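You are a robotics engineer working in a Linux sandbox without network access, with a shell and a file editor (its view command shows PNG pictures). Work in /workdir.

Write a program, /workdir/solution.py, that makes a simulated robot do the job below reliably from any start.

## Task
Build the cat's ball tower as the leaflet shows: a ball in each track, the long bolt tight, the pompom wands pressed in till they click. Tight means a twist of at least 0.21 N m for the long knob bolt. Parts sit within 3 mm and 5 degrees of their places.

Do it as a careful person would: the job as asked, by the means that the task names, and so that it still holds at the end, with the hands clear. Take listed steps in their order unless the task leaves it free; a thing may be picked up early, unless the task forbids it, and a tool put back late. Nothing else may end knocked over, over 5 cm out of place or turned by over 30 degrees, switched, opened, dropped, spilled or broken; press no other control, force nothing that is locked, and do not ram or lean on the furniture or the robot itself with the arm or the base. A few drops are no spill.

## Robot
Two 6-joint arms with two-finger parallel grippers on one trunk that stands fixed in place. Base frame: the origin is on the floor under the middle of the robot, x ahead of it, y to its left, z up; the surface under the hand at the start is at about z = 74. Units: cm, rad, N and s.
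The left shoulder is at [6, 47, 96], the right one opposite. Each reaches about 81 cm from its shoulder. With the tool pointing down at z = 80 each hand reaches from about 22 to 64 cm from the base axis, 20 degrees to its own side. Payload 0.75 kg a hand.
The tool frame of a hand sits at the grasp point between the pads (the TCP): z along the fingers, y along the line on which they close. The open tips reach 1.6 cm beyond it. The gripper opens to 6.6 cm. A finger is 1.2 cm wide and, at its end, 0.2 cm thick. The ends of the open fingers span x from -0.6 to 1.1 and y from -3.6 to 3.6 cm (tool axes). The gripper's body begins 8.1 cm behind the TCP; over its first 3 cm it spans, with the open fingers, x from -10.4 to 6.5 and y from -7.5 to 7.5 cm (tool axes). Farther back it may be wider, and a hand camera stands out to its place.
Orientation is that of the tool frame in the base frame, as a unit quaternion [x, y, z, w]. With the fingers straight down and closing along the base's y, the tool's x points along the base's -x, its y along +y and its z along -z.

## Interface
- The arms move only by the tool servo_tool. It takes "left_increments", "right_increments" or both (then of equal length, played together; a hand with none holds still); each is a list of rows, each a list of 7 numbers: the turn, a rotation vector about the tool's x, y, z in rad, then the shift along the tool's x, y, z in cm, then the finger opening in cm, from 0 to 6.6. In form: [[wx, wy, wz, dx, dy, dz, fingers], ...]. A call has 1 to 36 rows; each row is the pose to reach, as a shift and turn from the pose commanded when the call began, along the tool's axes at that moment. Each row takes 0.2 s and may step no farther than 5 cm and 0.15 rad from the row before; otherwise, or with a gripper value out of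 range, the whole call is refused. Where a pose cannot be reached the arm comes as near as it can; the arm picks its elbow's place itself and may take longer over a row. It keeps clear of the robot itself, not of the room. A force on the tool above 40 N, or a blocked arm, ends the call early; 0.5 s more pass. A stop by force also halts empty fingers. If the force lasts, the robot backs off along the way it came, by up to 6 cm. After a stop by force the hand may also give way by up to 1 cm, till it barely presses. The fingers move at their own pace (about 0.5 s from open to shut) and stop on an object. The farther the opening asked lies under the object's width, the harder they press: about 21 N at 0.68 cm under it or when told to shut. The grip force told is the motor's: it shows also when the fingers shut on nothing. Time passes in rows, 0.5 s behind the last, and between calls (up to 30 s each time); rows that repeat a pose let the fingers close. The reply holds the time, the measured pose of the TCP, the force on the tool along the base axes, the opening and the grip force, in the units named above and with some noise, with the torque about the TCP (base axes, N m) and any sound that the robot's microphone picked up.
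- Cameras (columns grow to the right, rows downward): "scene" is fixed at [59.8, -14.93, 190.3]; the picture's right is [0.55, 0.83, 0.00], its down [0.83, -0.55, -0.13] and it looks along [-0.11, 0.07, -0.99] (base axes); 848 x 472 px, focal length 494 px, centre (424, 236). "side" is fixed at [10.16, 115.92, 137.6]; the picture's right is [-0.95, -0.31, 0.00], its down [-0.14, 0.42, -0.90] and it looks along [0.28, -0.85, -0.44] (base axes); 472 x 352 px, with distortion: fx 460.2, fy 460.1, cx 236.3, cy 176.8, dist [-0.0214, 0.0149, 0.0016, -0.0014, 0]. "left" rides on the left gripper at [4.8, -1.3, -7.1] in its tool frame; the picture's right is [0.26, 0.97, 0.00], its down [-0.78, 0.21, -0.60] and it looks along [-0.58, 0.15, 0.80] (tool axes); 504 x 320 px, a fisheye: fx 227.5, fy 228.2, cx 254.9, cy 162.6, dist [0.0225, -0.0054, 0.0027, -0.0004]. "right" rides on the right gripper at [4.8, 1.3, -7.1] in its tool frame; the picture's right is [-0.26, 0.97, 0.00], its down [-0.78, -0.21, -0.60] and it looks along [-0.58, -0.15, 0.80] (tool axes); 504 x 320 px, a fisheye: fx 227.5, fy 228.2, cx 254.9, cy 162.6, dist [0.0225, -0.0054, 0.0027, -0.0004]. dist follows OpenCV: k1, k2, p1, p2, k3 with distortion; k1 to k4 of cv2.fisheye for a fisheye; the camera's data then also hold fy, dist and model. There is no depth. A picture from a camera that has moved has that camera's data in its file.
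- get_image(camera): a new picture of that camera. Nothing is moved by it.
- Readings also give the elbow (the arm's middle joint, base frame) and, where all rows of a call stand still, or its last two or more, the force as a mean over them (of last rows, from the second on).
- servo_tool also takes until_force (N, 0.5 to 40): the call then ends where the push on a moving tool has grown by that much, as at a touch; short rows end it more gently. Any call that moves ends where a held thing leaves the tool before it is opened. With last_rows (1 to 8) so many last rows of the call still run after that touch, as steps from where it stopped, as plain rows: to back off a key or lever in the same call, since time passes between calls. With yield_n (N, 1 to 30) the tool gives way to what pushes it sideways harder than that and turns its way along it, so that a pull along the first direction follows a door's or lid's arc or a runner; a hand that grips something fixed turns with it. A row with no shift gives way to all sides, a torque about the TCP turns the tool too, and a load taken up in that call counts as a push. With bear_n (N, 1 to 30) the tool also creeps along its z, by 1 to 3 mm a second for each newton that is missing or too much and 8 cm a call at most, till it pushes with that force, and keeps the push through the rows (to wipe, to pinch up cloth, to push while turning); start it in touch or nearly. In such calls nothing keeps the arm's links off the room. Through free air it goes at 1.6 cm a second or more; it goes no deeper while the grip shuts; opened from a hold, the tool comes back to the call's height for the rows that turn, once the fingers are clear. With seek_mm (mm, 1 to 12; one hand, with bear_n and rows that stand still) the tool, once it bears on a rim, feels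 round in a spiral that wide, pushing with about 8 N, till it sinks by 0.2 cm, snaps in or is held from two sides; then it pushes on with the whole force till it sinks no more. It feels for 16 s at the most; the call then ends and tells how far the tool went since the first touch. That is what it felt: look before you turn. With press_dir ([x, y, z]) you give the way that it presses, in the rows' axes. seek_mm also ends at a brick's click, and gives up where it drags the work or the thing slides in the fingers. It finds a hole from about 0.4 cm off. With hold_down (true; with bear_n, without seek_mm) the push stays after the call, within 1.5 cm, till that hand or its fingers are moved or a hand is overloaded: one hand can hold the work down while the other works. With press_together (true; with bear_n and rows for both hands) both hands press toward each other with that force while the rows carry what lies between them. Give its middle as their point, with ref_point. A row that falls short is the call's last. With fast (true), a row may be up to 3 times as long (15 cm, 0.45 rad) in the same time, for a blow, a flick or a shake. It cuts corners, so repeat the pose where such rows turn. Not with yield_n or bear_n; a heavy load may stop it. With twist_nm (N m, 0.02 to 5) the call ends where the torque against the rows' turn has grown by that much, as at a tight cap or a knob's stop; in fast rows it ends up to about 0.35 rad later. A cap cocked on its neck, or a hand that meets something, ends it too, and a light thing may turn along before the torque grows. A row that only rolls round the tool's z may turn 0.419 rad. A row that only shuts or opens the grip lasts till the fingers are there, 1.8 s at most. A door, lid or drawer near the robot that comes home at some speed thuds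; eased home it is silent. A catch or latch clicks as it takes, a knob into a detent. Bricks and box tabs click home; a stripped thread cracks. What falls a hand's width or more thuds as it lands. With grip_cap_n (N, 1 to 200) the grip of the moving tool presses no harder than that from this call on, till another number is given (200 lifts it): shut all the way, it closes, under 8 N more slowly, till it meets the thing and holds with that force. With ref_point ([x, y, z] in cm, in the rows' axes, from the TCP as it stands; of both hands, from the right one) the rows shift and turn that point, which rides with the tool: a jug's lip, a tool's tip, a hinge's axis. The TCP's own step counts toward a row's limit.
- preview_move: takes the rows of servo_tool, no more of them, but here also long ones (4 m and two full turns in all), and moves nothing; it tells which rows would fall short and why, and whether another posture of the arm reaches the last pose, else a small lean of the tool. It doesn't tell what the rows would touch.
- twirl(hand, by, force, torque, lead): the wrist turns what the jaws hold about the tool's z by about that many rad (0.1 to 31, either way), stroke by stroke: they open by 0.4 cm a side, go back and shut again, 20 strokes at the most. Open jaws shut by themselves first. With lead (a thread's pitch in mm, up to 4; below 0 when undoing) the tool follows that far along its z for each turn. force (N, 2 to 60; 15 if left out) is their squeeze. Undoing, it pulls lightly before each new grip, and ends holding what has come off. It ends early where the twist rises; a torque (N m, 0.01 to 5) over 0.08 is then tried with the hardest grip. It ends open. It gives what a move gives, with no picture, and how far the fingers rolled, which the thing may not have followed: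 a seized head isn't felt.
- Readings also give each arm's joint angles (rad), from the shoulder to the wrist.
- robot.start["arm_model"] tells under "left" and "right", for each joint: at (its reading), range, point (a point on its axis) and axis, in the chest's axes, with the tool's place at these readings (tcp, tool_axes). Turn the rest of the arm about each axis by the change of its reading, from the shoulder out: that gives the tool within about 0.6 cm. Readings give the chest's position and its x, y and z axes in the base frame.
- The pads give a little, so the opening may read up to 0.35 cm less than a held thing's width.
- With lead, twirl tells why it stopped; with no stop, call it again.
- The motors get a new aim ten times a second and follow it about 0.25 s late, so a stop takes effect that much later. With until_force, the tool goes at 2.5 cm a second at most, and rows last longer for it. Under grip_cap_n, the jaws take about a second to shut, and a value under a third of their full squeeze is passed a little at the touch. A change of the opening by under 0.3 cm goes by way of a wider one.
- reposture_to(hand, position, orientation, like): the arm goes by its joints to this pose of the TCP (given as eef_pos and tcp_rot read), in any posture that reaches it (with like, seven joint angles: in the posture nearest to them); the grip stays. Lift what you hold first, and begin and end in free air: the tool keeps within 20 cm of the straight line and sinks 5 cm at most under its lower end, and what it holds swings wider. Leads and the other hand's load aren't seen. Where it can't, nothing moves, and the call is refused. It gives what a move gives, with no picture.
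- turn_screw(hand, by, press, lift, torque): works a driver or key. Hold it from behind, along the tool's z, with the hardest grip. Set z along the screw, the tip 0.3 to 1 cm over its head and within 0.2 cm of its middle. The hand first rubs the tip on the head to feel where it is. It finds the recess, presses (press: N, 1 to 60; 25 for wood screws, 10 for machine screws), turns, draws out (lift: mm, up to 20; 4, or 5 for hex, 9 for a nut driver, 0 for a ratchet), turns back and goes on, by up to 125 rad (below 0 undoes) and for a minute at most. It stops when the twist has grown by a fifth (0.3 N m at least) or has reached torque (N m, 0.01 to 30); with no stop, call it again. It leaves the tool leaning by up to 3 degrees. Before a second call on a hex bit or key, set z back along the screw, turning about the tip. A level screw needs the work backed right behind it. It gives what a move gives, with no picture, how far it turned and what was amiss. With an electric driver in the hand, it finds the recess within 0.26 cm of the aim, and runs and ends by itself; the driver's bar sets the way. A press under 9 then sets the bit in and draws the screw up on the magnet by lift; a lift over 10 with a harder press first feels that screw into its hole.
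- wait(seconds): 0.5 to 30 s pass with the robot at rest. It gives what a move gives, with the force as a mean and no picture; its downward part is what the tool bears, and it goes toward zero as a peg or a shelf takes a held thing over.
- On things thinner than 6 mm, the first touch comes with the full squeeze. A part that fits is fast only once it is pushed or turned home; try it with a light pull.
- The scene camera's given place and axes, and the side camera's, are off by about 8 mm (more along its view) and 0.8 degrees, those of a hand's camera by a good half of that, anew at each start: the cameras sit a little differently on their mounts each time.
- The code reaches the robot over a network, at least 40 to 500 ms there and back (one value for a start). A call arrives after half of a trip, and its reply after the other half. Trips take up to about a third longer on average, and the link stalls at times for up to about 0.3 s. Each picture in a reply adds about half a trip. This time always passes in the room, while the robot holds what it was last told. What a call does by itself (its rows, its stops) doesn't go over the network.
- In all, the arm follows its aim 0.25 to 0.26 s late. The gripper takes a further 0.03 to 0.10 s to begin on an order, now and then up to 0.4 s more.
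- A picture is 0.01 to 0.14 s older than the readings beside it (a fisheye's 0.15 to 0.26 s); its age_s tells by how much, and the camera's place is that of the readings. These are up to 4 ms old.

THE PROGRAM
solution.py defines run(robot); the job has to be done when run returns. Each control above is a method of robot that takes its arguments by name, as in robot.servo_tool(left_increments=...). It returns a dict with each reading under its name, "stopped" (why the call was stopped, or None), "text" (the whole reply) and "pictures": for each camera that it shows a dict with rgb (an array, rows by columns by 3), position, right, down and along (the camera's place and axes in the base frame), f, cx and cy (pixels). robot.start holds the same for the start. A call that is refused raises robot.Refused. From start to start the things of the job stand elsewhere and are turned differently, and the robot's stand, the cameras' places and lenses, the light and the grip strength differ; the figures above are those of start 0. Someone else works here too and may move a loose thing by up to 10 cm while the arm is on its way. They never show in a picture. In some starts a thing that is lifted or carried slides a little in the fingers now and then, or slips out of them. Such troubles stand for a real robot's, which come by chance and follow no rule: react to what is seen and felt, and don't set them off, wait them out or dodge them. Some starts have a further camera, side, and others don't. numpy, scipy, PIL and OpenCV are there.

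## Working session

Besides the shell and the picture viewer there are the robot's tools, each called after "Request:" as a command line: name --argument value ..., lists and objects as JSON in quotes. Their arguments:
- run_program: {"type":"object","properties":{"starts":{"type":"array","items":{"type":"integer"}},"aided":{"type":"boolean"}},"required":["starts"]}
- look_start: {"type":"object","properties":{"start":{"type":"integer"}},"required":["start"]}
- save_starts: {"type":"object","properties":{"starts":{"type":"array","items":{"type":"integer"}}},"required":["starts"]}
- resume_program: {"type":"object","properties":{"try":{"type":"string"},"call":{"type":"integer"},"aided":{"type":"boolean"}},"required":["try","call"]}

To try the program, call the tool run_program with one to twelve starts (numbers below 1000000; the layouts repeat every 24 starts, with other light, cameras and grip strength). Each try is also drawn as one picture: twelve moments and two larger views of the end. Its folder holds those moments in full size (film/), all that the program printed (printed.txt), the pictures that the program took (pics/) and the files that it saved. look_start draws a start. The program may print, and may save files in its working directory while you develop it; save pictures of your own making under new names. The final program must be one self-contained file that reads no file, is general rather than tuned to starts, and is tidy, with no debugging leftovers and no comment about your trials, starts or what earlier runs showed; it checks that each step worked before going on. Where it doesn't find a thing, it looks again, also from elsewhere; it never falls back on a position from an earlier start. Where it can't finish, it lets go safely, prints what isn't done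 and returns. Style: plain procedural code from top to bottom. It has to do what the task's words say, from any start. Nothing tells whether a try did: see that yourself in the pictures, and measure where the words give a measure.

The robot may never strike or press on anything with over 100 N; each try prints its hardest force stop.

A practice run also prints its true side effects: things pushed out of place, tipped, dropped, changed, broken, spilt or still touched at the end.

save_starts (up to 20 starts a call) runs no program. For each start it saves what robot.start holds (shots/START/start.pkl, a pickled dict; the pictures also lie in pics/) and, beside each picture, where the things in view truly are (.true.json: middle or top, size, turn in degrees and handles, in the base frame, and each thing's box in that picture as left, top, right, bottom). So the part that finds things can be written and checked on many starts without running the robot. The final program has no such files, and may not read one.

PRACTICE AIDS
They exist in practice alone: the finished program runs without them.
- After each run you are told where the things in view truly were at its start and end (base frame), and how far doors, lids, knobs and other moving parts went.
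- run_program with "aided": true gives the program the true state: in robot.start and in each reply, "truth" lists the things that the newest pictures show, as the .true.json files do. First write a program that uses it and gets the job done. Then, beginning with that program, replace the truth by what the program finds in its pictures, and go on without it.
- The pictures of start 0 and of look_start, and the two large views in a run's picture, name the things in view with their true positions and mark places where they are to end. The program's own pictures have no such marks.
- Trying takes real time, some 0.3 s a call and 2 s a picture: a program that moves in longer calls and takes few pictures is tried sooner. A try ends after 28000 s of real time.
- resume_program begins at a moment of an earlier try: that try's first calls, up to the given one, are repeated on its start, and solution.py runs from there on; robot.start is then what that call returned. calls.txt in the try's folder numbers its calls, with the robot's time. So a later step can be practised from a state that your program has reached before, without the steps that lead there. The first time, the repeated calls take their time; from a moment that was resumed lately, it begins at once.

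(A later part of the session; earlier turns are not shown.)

```bash
cd /workdir && cat src/g_hand.py
```

```text
# ---------------------------------------------------------------- taking parts

def see_part(cam, kind, guess, span, tilt=3 * DEG):
    """A part's pose near a guess, and how well it fits."""
    model = part_model(kind)
    spread = [span] * 3 + [tilt, tilt, max(tilt, 6 * DEG)]
    best = fit(cam, guess, model, spread, reaches=(10, 6, 3, 2))
    if best[1] < 0.8 or span > 0.6:
        rough = search(cam, guess, model, span, max(span / 6, 0.1), np.linspace(-span, span, 7))
        best = best_of(best, fit(cam, rough, model, spread, guess, (10, 6, 3, 2)))
    if kind in LYING:
        rough = best[0] if best[1] > 0.5 else guess
        shifts = grid(0.6, 0.06, np.linspace(-0.6, 0.6, 5)) @ swing(UP, unit((rough - cam["T"])[:3, 3])).T
        rough = shifted(rough, shifts[agreement(cam, rough, model, shifts).argmax()])
        best = best_of(best, fit(cam, rough, model, spread, guess, (4, 3, 2)))
    keep_fit(cam, kind, *best, guess)  # dev
    return best


def locate(cam, thing):
    """Lays the map onto a close picture and finds the thing in it, also where it has been moved or has fallen."""
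    kind, shifts = thing["kind"], grid(3, 0.25)
    near = [each for each in things("loose") + [top_disc()] if length(each["T"][:3, 3] - thing["T"][:3, 3]) < 18]
    votes = sum(match(cam, each["T"], lambda eye: outline(each["kind"], eye), shifts, 0.4) * (1 + (each is thing)) for each in near)
    votes = ndimage.gaussian_filter(votes.reshape(25, 25), 1).ravel() - 0.03 * length(shifts)
    guess = shifted(thing["T"], shifts[votes.argmax()])
    T, quality = fit_disc(cam, guess, kind, 2) if kind in DISCS else see_part(cam, kind, guess, 1.0)
    keep_fit(cam, kind, T, quality, thing["T"])  # dev
    if quality < 0.7 and kind not in DISCS:
        for found in loose_in(cam, kind, around(guess[:3, 3], 8 if kind == "wand" else 3))[:2]:
            T, quality = best_of((T, quality), see_part(cam, kind, found["T"], 1.0, 8 * DEG))
    if quality < 0.55:
        raise Trouble(f"the {kind} is not where it was seen")
    shift_map(T[:3, 3] - thing["T"][:3, 3] if length((T - guess)[:2, 3]) < 1.2 else shifts[votes.argmax()])
    thing["T"] = T


def close_in(robot, hand, kind, T, grasp, backs):
    """Goes in along the fingers onto a grasp, looking at each of these distances. Gives the part's pose."""
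    for back in backs:
        settle(robot, hand, drawn_back(T @ grasp, back), within=0.4, speed=2.0)
        cam = look(robot, hand)
        seen, quality = see_part(cam, kind, T, 0.5, 1.5 * DEG)
        if quality > 0.4:
            T = seen
        elif back:
            raise Trouble(f"the {kind} has gone from under the hand")
    adjust(robot, hand, T @ grasp)
    if length(miss_at(hand, T @ grasp, PINCH)[:3]) > 0.5:
        raise Trouble(f"the fingers do not get to the {kind}")
    return T


def take_hold(robot, hand, kind, T):
    """Shuts the fingers on a part. Gives its pose in the tool's frame."""
    arm = ARMS[hand]
    grip = inverse(arm["tool"]) @ T
    fingers(robot, hand, WIDTHS[kind] + 0.5)
    fingers(robot, hand, 0)
    note("gap", kind, arm["gap"])  # dev
    if not max(WIDTHS[kind] - 0.45, 0.1) < arm["gap"] < WIDTHS[kind] + 0.35:
        fingers(robot, hand, WIDTHS[kind] + 1.5)
        raise Trouble(f"the fingers missed the {kind}")
    return grip @ FLIP if kind == "post" and apply(inverse(grip), PINCH)[2] < 0 else grip


def see_rod(cam, kind, tool, grip):
    """A slim part between the fingers, where it can only have slid and swung."""
    def score(turn):
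        T = tool @ pose(PINCH, rot_y(turn * DEG)) @ pose(-PINCH) @ grip
        scores = agreement(cam, T, model, shifts) - 0.04 * length(shifts) - 0.001 * abs(turn)
        return shifted(T, shifts[scores.argmax()]), scores.max()

    model, shifts = part_model(kind), grid(0.64, 0.08)[:, [0, 2, 1]] @ tool[:3, :3].T
    grip = pose(grip[:3, 3] * [1, 0, 1], swing(grip[:3, 2], unit(grip[:3, 2] * [1, 0, 1])) @ grip[:3, :3])
    axes = np.kron(np.eye(2), tool[:3, :3])
    spread = axes / np.array([0.3, 0.1 if kind == "bolt" else 0.02, 0.3, 1.5 * DEG, 4 * DEG, 1.5 * DEG]) ** 2 @ axes.T
    best = (None, -1)
    for turns in (range(-8, 9, 4), range(-60, 61, 5)):
        if best[1] < 0.65:
            best = best_of(best, fit(cam, best_of(*map(score, turns))[0], model, spread, reaches=(4, 3, 2)))
    keep_fit(cam, kind, *best, tool @ grip)  # dev
    return best


def see_load(cam, hand, span=0.4):
    """Measures anew how a part sits in the fingers."""
    arm, load = ARMS[hand], ARMS[hand]["load"]
    if load["kind"] in LYING:
        T, quality = see_rod(cam, load["kind"], arm["tool"], load["grip"])
    else:
        T, quality = see_part(cam, load["kind"], arm["tool"] @ load["grip"], span)
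        for turn in (0, -12, 12, -25, 25, -40, 40):
            if quality < 0.6:
                guess = arm["tool"] @ pose(PINCH, rot_y(turn * DEG)) @ pose(-PINCH) @ load["grip"]
                T, quality = best_of((T, quality), see_part(cam, load["kind"], guess, 1.0, 8 * DEG))
    if quality > 0.4:
        load["grip"] = inverse(arm["tool"]) @ T
    note("  grip", apply(inverse(load["grip"]), PINCH), load["grip"][:3, 2])  # dev
    return quality


def on_tower(T):
    return length((T - WORLD["tower"])[:2, 3]) < SHAPES["base"][0][0]


def rank(thing, costs):
    """How late a loose thing is best taken, with the hand and grasp; early if the growing tower would get in the way."""
    def cheapest():
        return min((best_grasp(hand, thing, costs, 2 * failures_at(thing)) + (hand,) for hand in HANDS), key=lambda way: way[0])

    cost, grasp, hand = cheapest()
    if np.isfinite(cost) and thing["kind"] in ("post", "ball") and length((thing["T"] - WORLD["tower"])[:2, 3]) < 30:
        WORLD["things"].append({"kind": "tower", "state": "fixed", "T": WORLD["tower"]})
        cost -= 1.5 * np.clip(cheapest()[0] - cost, 0, 25)
        WORLD["things"].pop()
    return cost + 6 * failures_at(thing) - 8 * thing["score"] - 30 * on_tower(thing["T"]), hand, thing, grasp


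def pick_up(robot, kind, costs):
    """Takes the handiest loose part of a kind off the table. Gives the hand."""
    if not things("loose", kind):
        hunt(robot, kind)
    cost, hand, thing, grasp = min((rank(thing, costs) for thing in things("loose", kind)), key=lambda choice: choice[0])
    note("pick", kind, hand, thing["T"][:3, 3], cost + 8 * thing["score"], "lean", np.arccos(-grasp[2, 2]) / DEG, "z", apply(grasp, PINCH)[2], "lying" * int(thing["T"][2, 2] < .5))  # dev
    chance = 2 * failures_at(thing)
    WORLD["failures"].append((kind, thing["T"][:3, 3]))
    if not np.isfinite(cost):
        raise Trouble(f"no hand can get at a {kind}")
    arm = ARMS[hand]
    park(robot, other(hand))
    arm["opening"] = 6.6
    travel(robot, hand, drawn_back(thing["T"] @ grasp, 11 if kind == "wand" else 9))
    locate(look(robot, hand), thing)
    cost, grasp = best_grasp(hand, thing, costs, chance, arm["tool"])
    if not np.isfinite(cost):
        raise Trouble(f"the {hand} hand cannot get at the {kind}")
    tool = thing["T"] @ grasp
    if length(step_to(arm["tool"], drawn_back(tool, 10)) * [1, 1, 1, 15, 15, 15]) > 4:
        travel(robot, hand, drawn_back(tool, 10))
        locate(look(robot, hand), thing)
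    room = room_for(hand, (thing["T"] @ grasp)[None], WIDTHS[kind] + 1.0, skip=thing)[0]
    arm["opening"] = WIDTHS[kind] + 1.0 + float(np.clip(room - 0.3, 0, 1.3))
    deeper = min(0.15 * chance, 0.6) * (kind == "bolt")
    T = close_in(robot, hand, kind, thing["T"], drawn_back(grasp, -deeper), (3,) if kind == "ball" else (3.5, 0))
    thing["grip"] = take_hold(robot, hand, kind, T)
    thing["state"], arm["load"] = "held", thing
    if not on_tower(T):
        WORLD["free places"].append((kind, underside(kind, T)))
    glide(robot, hand, raised(arm["tool"], 5), 1.8)
    if see_load(look(robot, hand), hand, 1.0 if kind in HUB else 0.4) < 0.35 and kind in ("post", "wand"):
        glide(robot, hand, raised(arm["tool"], -5), 1.8, free=False)
        let_go(robot, hand)
        raise Trouble(f"what the hand took does not look like a {kind}")
    WORLD["failures"].pop()
    return hand


def let_go(robot, hand, back=5.0):
    arm = ARMS[hand]
    thing, arm["load"] = arm["load"], None
    fingers(robot, hand, WIDTHS[thing["kind"]] + 0.9)
    glide(robot, hand, drawn_back(arm["tool"], back), 1.8)


def set_down(robot, hand, costs=None):
    """Puts the part where one of its kind, or a disc, has lain; with the costs of fitting it, so that it is easy to take."""
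    arm, load = ARMS[hand], ARMS[hand]["load"]
    kind, grip = load["kind"], load["grip"]
    places = [place for was, place in WORLD["free places"] if was == kind != "bolt" or was in DISCS]
    turns = [pose(R=aim(heading, lean * DEG)) for heading in HEADINGS[::2] for lean in range(-45, 50, 6)]
    tools = np.array([shifted(turn, place - underside(kind, turn @ grip)) for place in places for turn in turns])
    if not len(tools):
        raise Trouble(f"there is no place to put the {kind} down")
    slant = np.arccos(np.clip((tools @ grip)[:, 2, 2], -1, 1))
    unrest = slant if kind in DISCS else np.minimum(slant + (kind == "bolt"), np.abs(slant - np.pi / 2)) * (kind != "ball")
    cost = effort(hand, pose(2 * UP) @ tools, arm["gap"] + 1, rises=(4,), load=load) + 25 * unrest
    if costs and kind in LYING:
        likely = np.argsort(cost)[:30]
        for k in likely:
            cost[k] += min(min(best_grasp(each, dict(load, T=tools[k] @ grip), costs, 0)[0] for each in HANDS), 50) - 50
    if not np.isfinite(cost.min()):
        raise Trouble(f"the {hand} hand reaches no place to put the {kind} down")
    note("set down", kind, cost.min())  # dev
    travel(robot, hand, raised(tools[cost.argmin()], 4))
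    glide(robot, hand, tools[cost.argmin()], 1.2, free=False)
    let_go(robot, hand)


def hand_over(robot, giver, tool, grasp):
    """Passes a part to the other hand, and gives that hand."""
    taker, thing = other(giver), ARMS[giver]["load"]
    kind = thing["kind"]
    travel(robot, giver, tool)
    see_load(look(robot, giver), giver)
    T = ARMS[giver]["tool"] @ thing["grip"]
    ARMS[taker]["opening"] = min(WIDTHS[kind] + 2.8, 6.6)
    travel(robot, taker, drawn_back(T @ grasp, 6))
    T, quality = see_part(look(robot, taker), kind, T, 2.4, 4 * DEG)
    if quality < 0.35:
        raise Trouble(f"the {taker} hand does not see the {kind} held out to it")
    T = close_in(robot, taker, kind, T, grasp, (2.5, 0))
    thing["grip"] = take_hold(robot, taker, kind, T)
    ARMS[taker]["load"] = thing
    let_go(robot, giver)
    see_load(look(robot, taker), taker, 1.0 if kind in HUB else 0.4)
    return taker


def best_placing(hand, poses):
    """Of these poses in the tower's frame, the one that suits the part as it is held; None if none does."""
    load = ARMS[hand]["load"]
    cost = placing_effort(hand, load["kind"], poses, inverse(load["grip"]))
    note("placing", cost.min())  # dev
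    return poses[cost.argmin()] if np.isfinite(cost.min()) else None


def fetch(robot, kind, place):
    """Gets a part into a hand that can fit it. Gives the hand and the part's pose to be in the tower's frame."""
    costs = fitting_costs(kind, place)
    hand = next((hand for hand in HANDS if ARMS[hand]["load"]), None) or pick_up(robot, kind, costs)
    for _ in range(4):
        grip = ARMS[hand]["load"]["grip"]
        if kind not in ("post", "wand") or (grip[2, 2] < -0.55 and grip[0, 2] < 0.1):
            park(robot, other(hand))
            goal = best_placing(hand, placings(kind, place, grip))
            if goal is not None:
                return hand, goal
        meeting = None if kind == "bolt" and np.isfinite(costs[hand].min()) else plan_meeting(hand, costs)
        if meeting is None:
            break
        hand = hand_over(robot, hand, *meeting)
    set_down(robot, hand, costs)
    raise Trouble(f"the {kind} does not come to sit well in a hand")
```

```bash
cd /workdir && cat src/h_fit.py
```

```text
# ---------------------------------------------------------------- guiding a part by sight
# Poses named X, goal or place are in the tower's frame, whose origin is the middle of the base's top.
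# Each arm keeps the tower's pose as it follows from that arm's own readings.

def part_now(hand):
    return inverse(ARMS[hand]["tower"]) @ ARMS[hand]["tool"] @ ARMS[hand]["load"]["grip"]


def tool_for(hand, X):
    return ARMS[hand]["tower"] @ X @ inverse(ARMS[hand]["load"]["grip"])


def sight(robot, hand):
    """Measures with a hand's own camera where its part is."""
    arm, load = ARMS[hand], ARMS[hand]["load"]
    cam = look(robot, hand)
    see_load(cam, hand)
    see_tower(hand, cam, [(load["kind"], arm["tool"] @ load["grip"], 2)])
    note_part(hand)  # dev


def viewpoints(hand, marks, busy):
    """Poses from which a free hand sees these points while the other works at the poses busy, and their costs."""
    arm, worker, count = ARMS[hand], ARMS[other(hand)], 8000
    heading, rise, distance, roll = DICE.uniform([0, 22 * DEG, 20, 0], [2 * np.pi, 52 * DEG, 38, 2 * np.pi], (count, 4)).T
    eyes = marks[0] + distance[:, None] * (level(heading) * np.cos(rise)[:, None] + UP * np.sin(rise)[:, None])
    along = unit(unit(marks - eyes[:, None]).mean(1) + DICE.normal(0, 0.14, (count, 3)))
    right = unit(np.cross(along, UP))
    right = right * np.cos(roll)[:, None] + np.cross(along, right) * np.sin(roll)[:, None]
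    views = np.tile(np.eye(4), (count, 1, 1))
    views[:, :3] = np.stack([right, np.cross(along, right), along, eyes], 2)
    tools = views @ inverse(arm["mount"])
    in_sight = sample(arm["eye"]["free"], project(arm["eye"], (marks - tools[:, None, :3, 3]) @ tools[:, :3, :3]))
    cost = 0.2 * distance + ((rise - 36 * DEG) / (12 * DEG)) ** 2 + 10 * (2 - in_sight.mean(1) - in_sight[:, 0])
    keep = np.argsort(cost + strain(hand, tools))[:900]
    tools, eyes, cost = tools[keep], eyes[keep], cost[keep]

    body = np.concatenate([placed(busy, hand_spheres(worker["gap"])[3::4]), placed(busy, PALM), link_spheres(other(hand), busy)], 1)
    load = placed(busy @ worker["load"]["grip"], part_spheres(worker["load"]["kind"]))
    own = np.concatenate([placed(tools, hand_spheres(6.6)[::4]), placed(tools, PALM), link_spheres(hand, tools)], 1)
    apart = np.minimum(between(own, np.vstack([*body, *load])), room_for(hand, tools, 6.6) + 1)
    lines = eyes[:, None] + (marks[0] - eyes[:, None]) * np.linspace(0, 0.8, 12)[:, None]
    hidden = between(np.concatenate([lines, 0 * lines[..., :1]], 2), body[-1])
    cost += effort(hand, tools, 6.6) + np.where(apart > 3, 0.5 * np.maximum(6 - apart, 0) ** 2, np.inf)
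    if not np.isfinite(cost.min()):
        raise Trouble("the free hand finds no place to watch from")
    return tools, cost + np.maximum(3.5 - hidden, 0) ** 2


def watch(robot, hand, margin, viewpoint=None):
    """A picture by the other hand, less this hand, in the tower's frame; taken from a new viewpoint if one is given."""
    arm, load, watcher = ARMS[hand], ARMS[hand]["load"], ARMS[other(hand)]
    if viewpoint is not None:
        watcher.update(opening=6.6, tower=WORLD["tower"])
        travel(robot, other(hand), viewpoint)
        note("view", apply(inverse(WORLD["tower"]), (viewpoint @ watcher["mount"])[:3, 3]))  # dev
    cam = look(robot, other(hand))
    part = watcher["tower"] @ part_now(hand)
    cover_fingers(cam, part @ inverse(load["grip"]), arm["gap"])
    cover_spheres(cam, placed(part @ inverse(load["grip"]), PALM), 0.3)
    see_tower(other(hand), cam, [(load["kind"], part, margin)], viewpoint is None)
    return dict(cam, T=inverse(watcher["tower"]) @ cam["T"])


def watch_disc(robot, hand, span=0.5):
    """Measures with the other hand's camera where this hand's disc is."""
    arm, load = ARMS[hand], ARMS[hand]["load"]
    cam = watch(robot, hand, int(3 + 6 * span))
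    X, quality = see_part(cam, load["kind"], part_now(hand), span, 5 * DEG)
    if span > 1 or quality < 0.6:
        X, quality = best_of((X, quality), fit_disc(cam, X, load["kind"], 1.5))
    if quality < 0.4:
        raise Trouble(f"the {load['kind']} is not to be seen over the tower")
    R = arm["tower"][:3, :3] @ X[:3, :3]
    part = pose(apply(arm["tool"], PINCH) - R @ apply(inverse(load["grip"]), PINCH), R)
    load["grip"], arm["tower"] = inverse(arm["tool"]) @ part, part @ inverse(X)
    note_part(hand)  # dev


def watch_bolt(robot, hand, viewpoints=(None,)):
    """Measures with the other hand's camera where this hand's bolt is; only two viewpoints tell its distance."""
    def score(tilt):
        T = nudged(grip, np.r_[0, 0, 0, np.cross(grip[:3, 2], way) * tilt * DEG])
        scores = agreement(cams[-1], T, lambda eye: model(eye)[:1], steps * way) - 0.04 * length(steps) - 0.006 * abs(tilt)
        return shifted(T, steps[scores.argmax()] * way), scores.max()

    arm, load = ARMS[hand], ARMS[hand]["load"]
    model, steps, cams = part_model("bolt"), np.linspace(-2, 2, 67)[:, None], []
    for viewpoint in viewpoints:
        cam, grip = watch(robot, hand, 6, viewpoint), load["grip"]
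        cams.append(dict(cam, T=inverse(arm["tool"]) @ arm["tower"] @ cam["T"]))
        way = unit(np.cross(grip[:3, 2], (cams[0]["T"] - grip)[:3, 3]))
        way = np.cross(way, grip[:3, 2]) if len(cams) > 1 else way
        T = best_of(*map(score, np.arange(-9, 9.1, 0.4)))[0]
        scores = agreement(cams[-1], T, lambda eye: model(eye)[1:], steps * T[:3, 2]) - 0.08 * length(steps)
        T = shifted(T, steps[scores.argmax()] * T[:3, 2])
        T, quality = fit(cams, T, model, [0.08] * 3 + [0.4 * DEG] * 3, reaches=(2, 2))
        for each in cams: keep_fit(each, "bolt", T, quality, grip)  # dev
        if quality < 0.3:
            raise Trouble("the bolt is not to be seen over the tower")
        load["grip"] = T
        note_part(hand)  # dev


def see_knob(hand, cam, place):
    """The middle of the knob of the bolt in the tower; None where there is no knob."""
    arm, model, shifts = ARMS[hand], part_model("knob"), grid(0.48, 0.08, np.linspace(-0.4, 2.0, 17))
    see_tower(hand, cam, [("knob", arm["tower"] @ raised(place, height), 4) for height in (0, 1)])
    T = arm["tower"] @ place
    scores = agreement(cam, T, model, shifts) + match(cam, T, model, shifts, 0.15) - 0.3 * length(shifts[:, :2])
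    rough = shifted(T, shifts[scores.argmax()])
    T, quality = fit(cam, rough, model, [0.1, 0.1, 1.0, 1e-3, 1e-3, 1e-3], raised(T, 0.4), (3, 2))
    keep_fit(cam, "knob", T, quality, arm["tower"] @ place)  # dev
    note("  knob score", scores.max(), shifts[scores.argmax()])  # dev
    return T[:3, 3] if scores.max() > 0.5 and quality > 0.35 else None


def seated(hand, cam, kind, goal, still=False):
    """Whether a hand's picture shows a part that has been let go in its place."""
    if kind == "bolt":
        return see_knob(hand, cam, goal) is not None
    arm = ARMS[hand]
    see_tower(hand, cam, [(kind, arm["tower"] @ goal, 6)], still)
    cam = dict(cam, T=inverse(arm["tower"]) @ cam["T"])
    for thing in things("built", kind):
        if length((thing["place"] - cam["T"])[:3, 3]) < length((goal - cam["T"])[:3, 3]):
            cover_part(cam, kind, thing["place"])
    X, quality = best_of(*(see_part(cam, kind, raised(goal, height), 0.2) for height in (0, PIN)))
    offset, tilt = (X - goal)[:3, 3], np.arccos(min(X[2, 2], 1)) / DEG
    if kind not in DISCS:
        offset, tilt = np.cross(offset, unit((goal - cam["T"])[:3, 3])), tilt / 2.5
    note("seat", kind, (X - goal)[:3, 3], length(offset), tilt, quality)  # dev
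    return quality > 0.45 and length(offset) < 0.3 and tilt < 2.5


def ball_in_track(robot, place):
    for hand in HANDS:
        park(robot, hand)
    top = top_disc()
    centre, radius = top["T"][:3, 3], SHAPES[top["kind"]][0][0]
    balls = spot(scene_view(robot), "ball", around(centre, radius), centre[2] - GROOVE)
    note("balls", [(round(score, 2), round(length((T[:3, 3] - centre)[:2]), 2)) for score, T in balls], place[0, 3])  # dev
    return any(score > 0.5 and abs(length((T[:3, 3] - centre)[:2]) - place[0, 3]) < 1.0 for score, T in balls)


def in_place(robot, kind, place):
    """Takes a fresh look at whether a part is in its place."""
    if kind == "ball":
        return ball_in_track(robot, place)
    point = apply(WORLD["tower"], place[:3, 3])
    hand = nearest_hand(point)
    short = (13 if kind in DISCS else 3) * level(bearing(point - ARMS[hand]["shoulder"]))
    cam = look_down(robot, hand, point - short, 9, 25)
    return cam is not None and seated(hand, cam, kind, place)


# ---------------------------------------------------------------- fitting parts

def hover(robot, hand, goal, height):
    ARMS[hand]["tower"], WORLD["brought"] = WORLD["tower"], True
    travel(robot, hand, tool_for(hand, raised(goal, height)))


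def height_over(hand, goal):
    return part_now(hand)[2, 3] - goal[2, 3]


def foot_of(hand):
    """The middle of the part's lower end, in the tool's frame."""
    load = ARMS[hand]["load"]
    return apply(load["grip"], SHAPES[load["kind"]][0][1] * UP)


def steer(robot, hand, X, within):
    adjust(robot, hand, tool_for(hand, X), foot_of(hand), within)


def lower(robot, hand, X, stride=0.12):
    """Inches the part down to this pose, slowly while it is off its line, and no more than a light push where it is stopped."""
    tool, foot = tool_for(hand, X), foot_of(hand)
    way, trace = 0.5 - miss_at(hand, tool, foot)[2], []
    for _ in range(18):
        miss = miss_at(hand, tool, foot)
        trace.append("%.1f/%.1f" % (10 * length(miss[:2]), -10 * miss[2]))  # dev
        if miss[2] > -0.04 or way < 0:
            break
        miss[2] = -stride * np.clip(2 - length(miss[:2]) / (0.8 * stride), 0.2, 1)
        way += miss[2]
        inch(robot, hand, miss, foot)
    note("lower", *trace)  # dev


def bear_down(robot, hand, way, force):
    """Goes straight down by the way that is left, and pushes there with this force."""
    tool = ARMS[hand]["tool"]
    path = joints(hand, np.array([raised(tool, -max(way, 0) * share) for share in (0.35, 0.7, 1, 1, 1)]))
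    return follow(robot, hand, path, -force * np.linspace(0.2, 1, 5)[:, None] * UP, free=False, until_force=40)


def relax(robot, hand):
    """Takes all push off the tool where it stands."""
    q = joints(hand, ARMS[hand]["tool"])
    send(robot, hand, [tool_pose(hand, q + friction(hand, q)[0] + ARMS[hand]["drift"])] * 2)


def thread_pins(robot, hand, goal, measure):
    """Lowers a part from just above its place until pins and holes have met."""
    for attempt in range(7):
        for _ in range(3):
            steer(robot, hand, raised(goal, PIN + 0.55), 0.3)
            measure(robot, hand)
            if length(step_to(part_now(hand), goal) * [1, 1, 0, 12, 12, 6]) < 0.55:
                break
        aside = level(attempt * 2.4) * 0.13 * (attempt > 1)
        lower(robot, hand, shifted(goal, aside + (PIN - 0.5) * UP))
        measure(robot, hand)
        X = part_now(hand)
        if X[2, 3] - goal[2, 3] < PIN - 0.25 and length((X - goal)[:2, 3]) < 0.3 and X[2, 2] > np.cos(8 * DEG):
            note("threaded", ARMS[hand]["load"]["kind"], attempt)  # dev
            return
        glide(robot, hand, raised(ARMS[hand]["tool"], 1.8), 1.0)
        measure(robot, hand)
    raise Trouble(f"the {ARMS[hand]['load']['kind']} does not go into its place")


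def fit_peg(robot, kind, place):
    """Sets a post into its hole, or presses a wand in till it clicks."""
    hand, goal = fetch(robot, kind, place)
    hover(robot, hand, goal, 5.5)
    sight(robot, hand)
    thread_pins(robot, hand, goal, sight)
    for force in (6,) if kind == "post" else (4, 8, 12, 17, 22, 28):
        reply = bear_down(robot, hand, height_over(hand, goal), force)
        note_part(hand, "pushed")  # dev
        if "click" in reply["text"]:
            break
    relax(robot, hand)
    sight(robot, hand)  # dev
    let_go(robot, hand)
    return seated(hand, look(robot, hand), kind, goal)


def fit_ball(robot, kind, place):
    hand, goal = fetch(robot, kind, place)
    hover(robot, hand, goal, 5.0)
    sight(robot, hand)
    steer(robot, hand, raised(goal, 1.8), 0.3)
    sight(robot, hand)
    steer(robot, hand, raised(goal, 0.2), 0.2)
    let_go(robot, hand)
    return ball_in_track(robot, place)


def fit_disc_on_posts(robot, kind, place):
    hand, goal = fetch(robot, kind, place)
    hover(robot, hand, goal, 9.0)
    radius = SHAPES[kind][0][0]
    marks = np.vstack([0 * UP, circle(0 * UP, radius, 12, "", 0)[0], circle(-5 * UP, radius + 1.5, 12, "", 0)[0]])
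    busy = np.array([tool_for(hand, raised(goal, height)) for height in (9, 6, 3, 0)])
    tools, costs = viewpoints(other(hand), apply(WORLD["tower"] @ goal, marks), busy)
    watch(robot, hand, 12, tools[costs.argmin()])
    glide(robot, hand, tool_for(hand, raised(goal, 4.0)))
    watch_disc(robot, hand, 2.5)
    steer(robot, hand, raised(goal, 3.0), 0.5)
    thread_pins(robot, hand, goal, watch_disc)
    bear_down(robot, hand, height_over(hand, goal), 8 if kind == "roof" else 1)
    relax(robot, hand)
    watch_disc(robot, hand)  # dev
    let_go(robot, hand)
    return seated(other(hand), look(robot, other(hand)), kind, goal, True)


def fit_bolt(robot, kind, place):
    """Feeds the bolt down through the middles of the discs, and lets it go just short of the thread in the base."""
    hand, goal = fetch(robot, kind, place)
    tip = goal[2, 3] + SHAPES[kind][0][1]
    mouths = [disc["place"][2, 3] + SHAPES[disc["kind"]][-1][2] - tip for disc in things("built") if disc["kind"] in DISCS][::-1]
    hover(robot, hand, goal, mouths[0] + 3.5)
    top = apply(WORLD["tower"], (tip + mouths[0]) * UP)
    marks = top + np.vstack([np.linspace(0, 24, 12)[:, None] * UP, circle(-6 * UP, 9, 12, "", 0)[0]])
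    busy = np.array([tool_for(hand, raised(goal, height)) for height in np.linspace(3, mouths[0] + 3.5, 5)])
    tools, costs = viewpoints(other(hand), marks, busy)
    ways = unit((tools @ ARMS[other(hand)]["mount"])[:, :2, 3] - top[:2])
    pairs = costs + costs[:, None] + 6 / (1.01 - (ways @ ways.T) ** 2)
    pair = list(tools[list(np.unravel_index(pairs.argmin(), pairs.shape))])
    watch_bolt(robot, hand, pair)
    for mouth in mouths:
        lowest = BOLT_RELEASE + (part_now(hand)[2, 3] - apply(inverse(ARMS[hand]["tower"]) @ ARMS[hand]["tool"], PINCH)[2])
        lowest = min(lowest, 2.0) if len(mouths) < 4 else lowest  # dev
        if mouth - 1 < lowest:
            break
        for attempt in range(5):
            steer(robot, hand, raised(goal, mouth + 0.7), 0.25)
            lower(robot, hand, shifted(goal, level(attempt * 2.4) * 0.25 * (attempt > 1) + (mouth - 1) * UP), 0.25)
            watch_bolt(robot, hand)
            if height_over(hand, goal) < mouth - 0.6:
                break
            glide(robot, hand, raised(ARMS[hand]["tool"], 1.8), 1.0)
            pair.reverse()
            watch_bolt(robot, hand, pair)
        else:
            raise Trouble("the bolt does not go through the discs")
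    steer(robot, hand, raised(goal, lowest), 0.25)
    let_go(robot, hand)
    return seated(other(hand), look(robot, other(hand)), kind, goal)


def plan_strokes(hand, knob):
    """The tool's pose on the knob at the start of a stroke, with as little lean as the reach allows, and the stroke's angle."""
    toward, best = bearing(knob - ARMS[hand]["shoulder"]), (np.inf, None, 0)
    for lean in range(0, 46, 5):
        for half in (45, 35, 25):
            tools = np.array([pinching(knob, aim(toward + turn * DEG, lean * DEG)) for turn in np.linspace(half, -half, 7)])
            cost = effort(hand, tools, 4.5, backs=(3,), skip=things("built", "bolt")[0]).max() + lean / 6 + 90 / half
            best = min(best, (cost, tools[0], 2 * half * DEG), key=lambda choice: choice[0])
    if not np.isfinite(best[0]):
        raise Trouble("no hand can turn the bolt's knob")
    note("strokes", best[0], np.arccos(-best[1][2, 2]) / DEG, best[2] / DEG)  # dev
    return best[1:]


def tighten_bolt(robot, place):
    """Screws the knob down stroke by stroke, pressing on it so that the tower does not turn along."""
    def find_knob():
        knob = see_knob(hand, look(robot, hand), place)
        if knob is None:
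            raise Trouble("the bolt's knob is not to be seen")
        return knob

    hand = nearest_hand(WORLD["tower"][:3, 3])
    arm = ARMS[hand]
    start, angle = plan_strokes(hand, apply(WORLD["tower"] @ place, 0.6 * UP))
    arm.update(opening=4.8, tower=WORLD["tower"])
    travel(robot, hand, drawn_back(start, 4))
    knob = find_knob()
    tight = 0
    for stroke in range(60):
        glide(robot, hand, pinching(knob + 0.2 * UP, start[:3, :3]), 4.4 if stroke else 1.5)
        knob = find_knob()
        adjust(robot, hand, pinching(knob + 0.2 * UP, start[:3, :3]), within=0.17)
        fingers(robot, hand, 0, grip_cap_n=DEV["cap"])
        before = arm["torque"]
        tools = np.array([pose(knob, rot_z(-turn)) @ pose(-knob) @ arm["tool"] for turn in np.linspace(0, angle, 24)])
        path = paced(hand, joints(hand, tools), 3.5)
        reply = follow(robot, hand, path, np.tile(-DEV["push"] * UP, (len(path), 1)), free=False, twist_nm=DEV["twist"])
        note("stroke", stroke, "h", knob[2] - (arm["tower"] @ place)[2, 3], "gap", arm["gap"], "tower", arm["tower"][:3, 3], bearing(arm["tower"][:3, 0]) / DEG, "T", before, arm["torque"], "F", arm["force"], "miss", miss_at(hand, tools[-1], PINCH) * [1, 1, 1, 57, 57, 57], reply["stopped"])  # dev
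        relax(robot, hand)
        fingers(robot, hand, 4.8, grip_cap_n=200)
        tight = tight + 1 if reply["stopped"] else 0
        if tight > 2 or stroke > DEV["strokes"]:
            break
    glide(robot, hand, drawn_back(arm["tool"], 4), 1.8)
```

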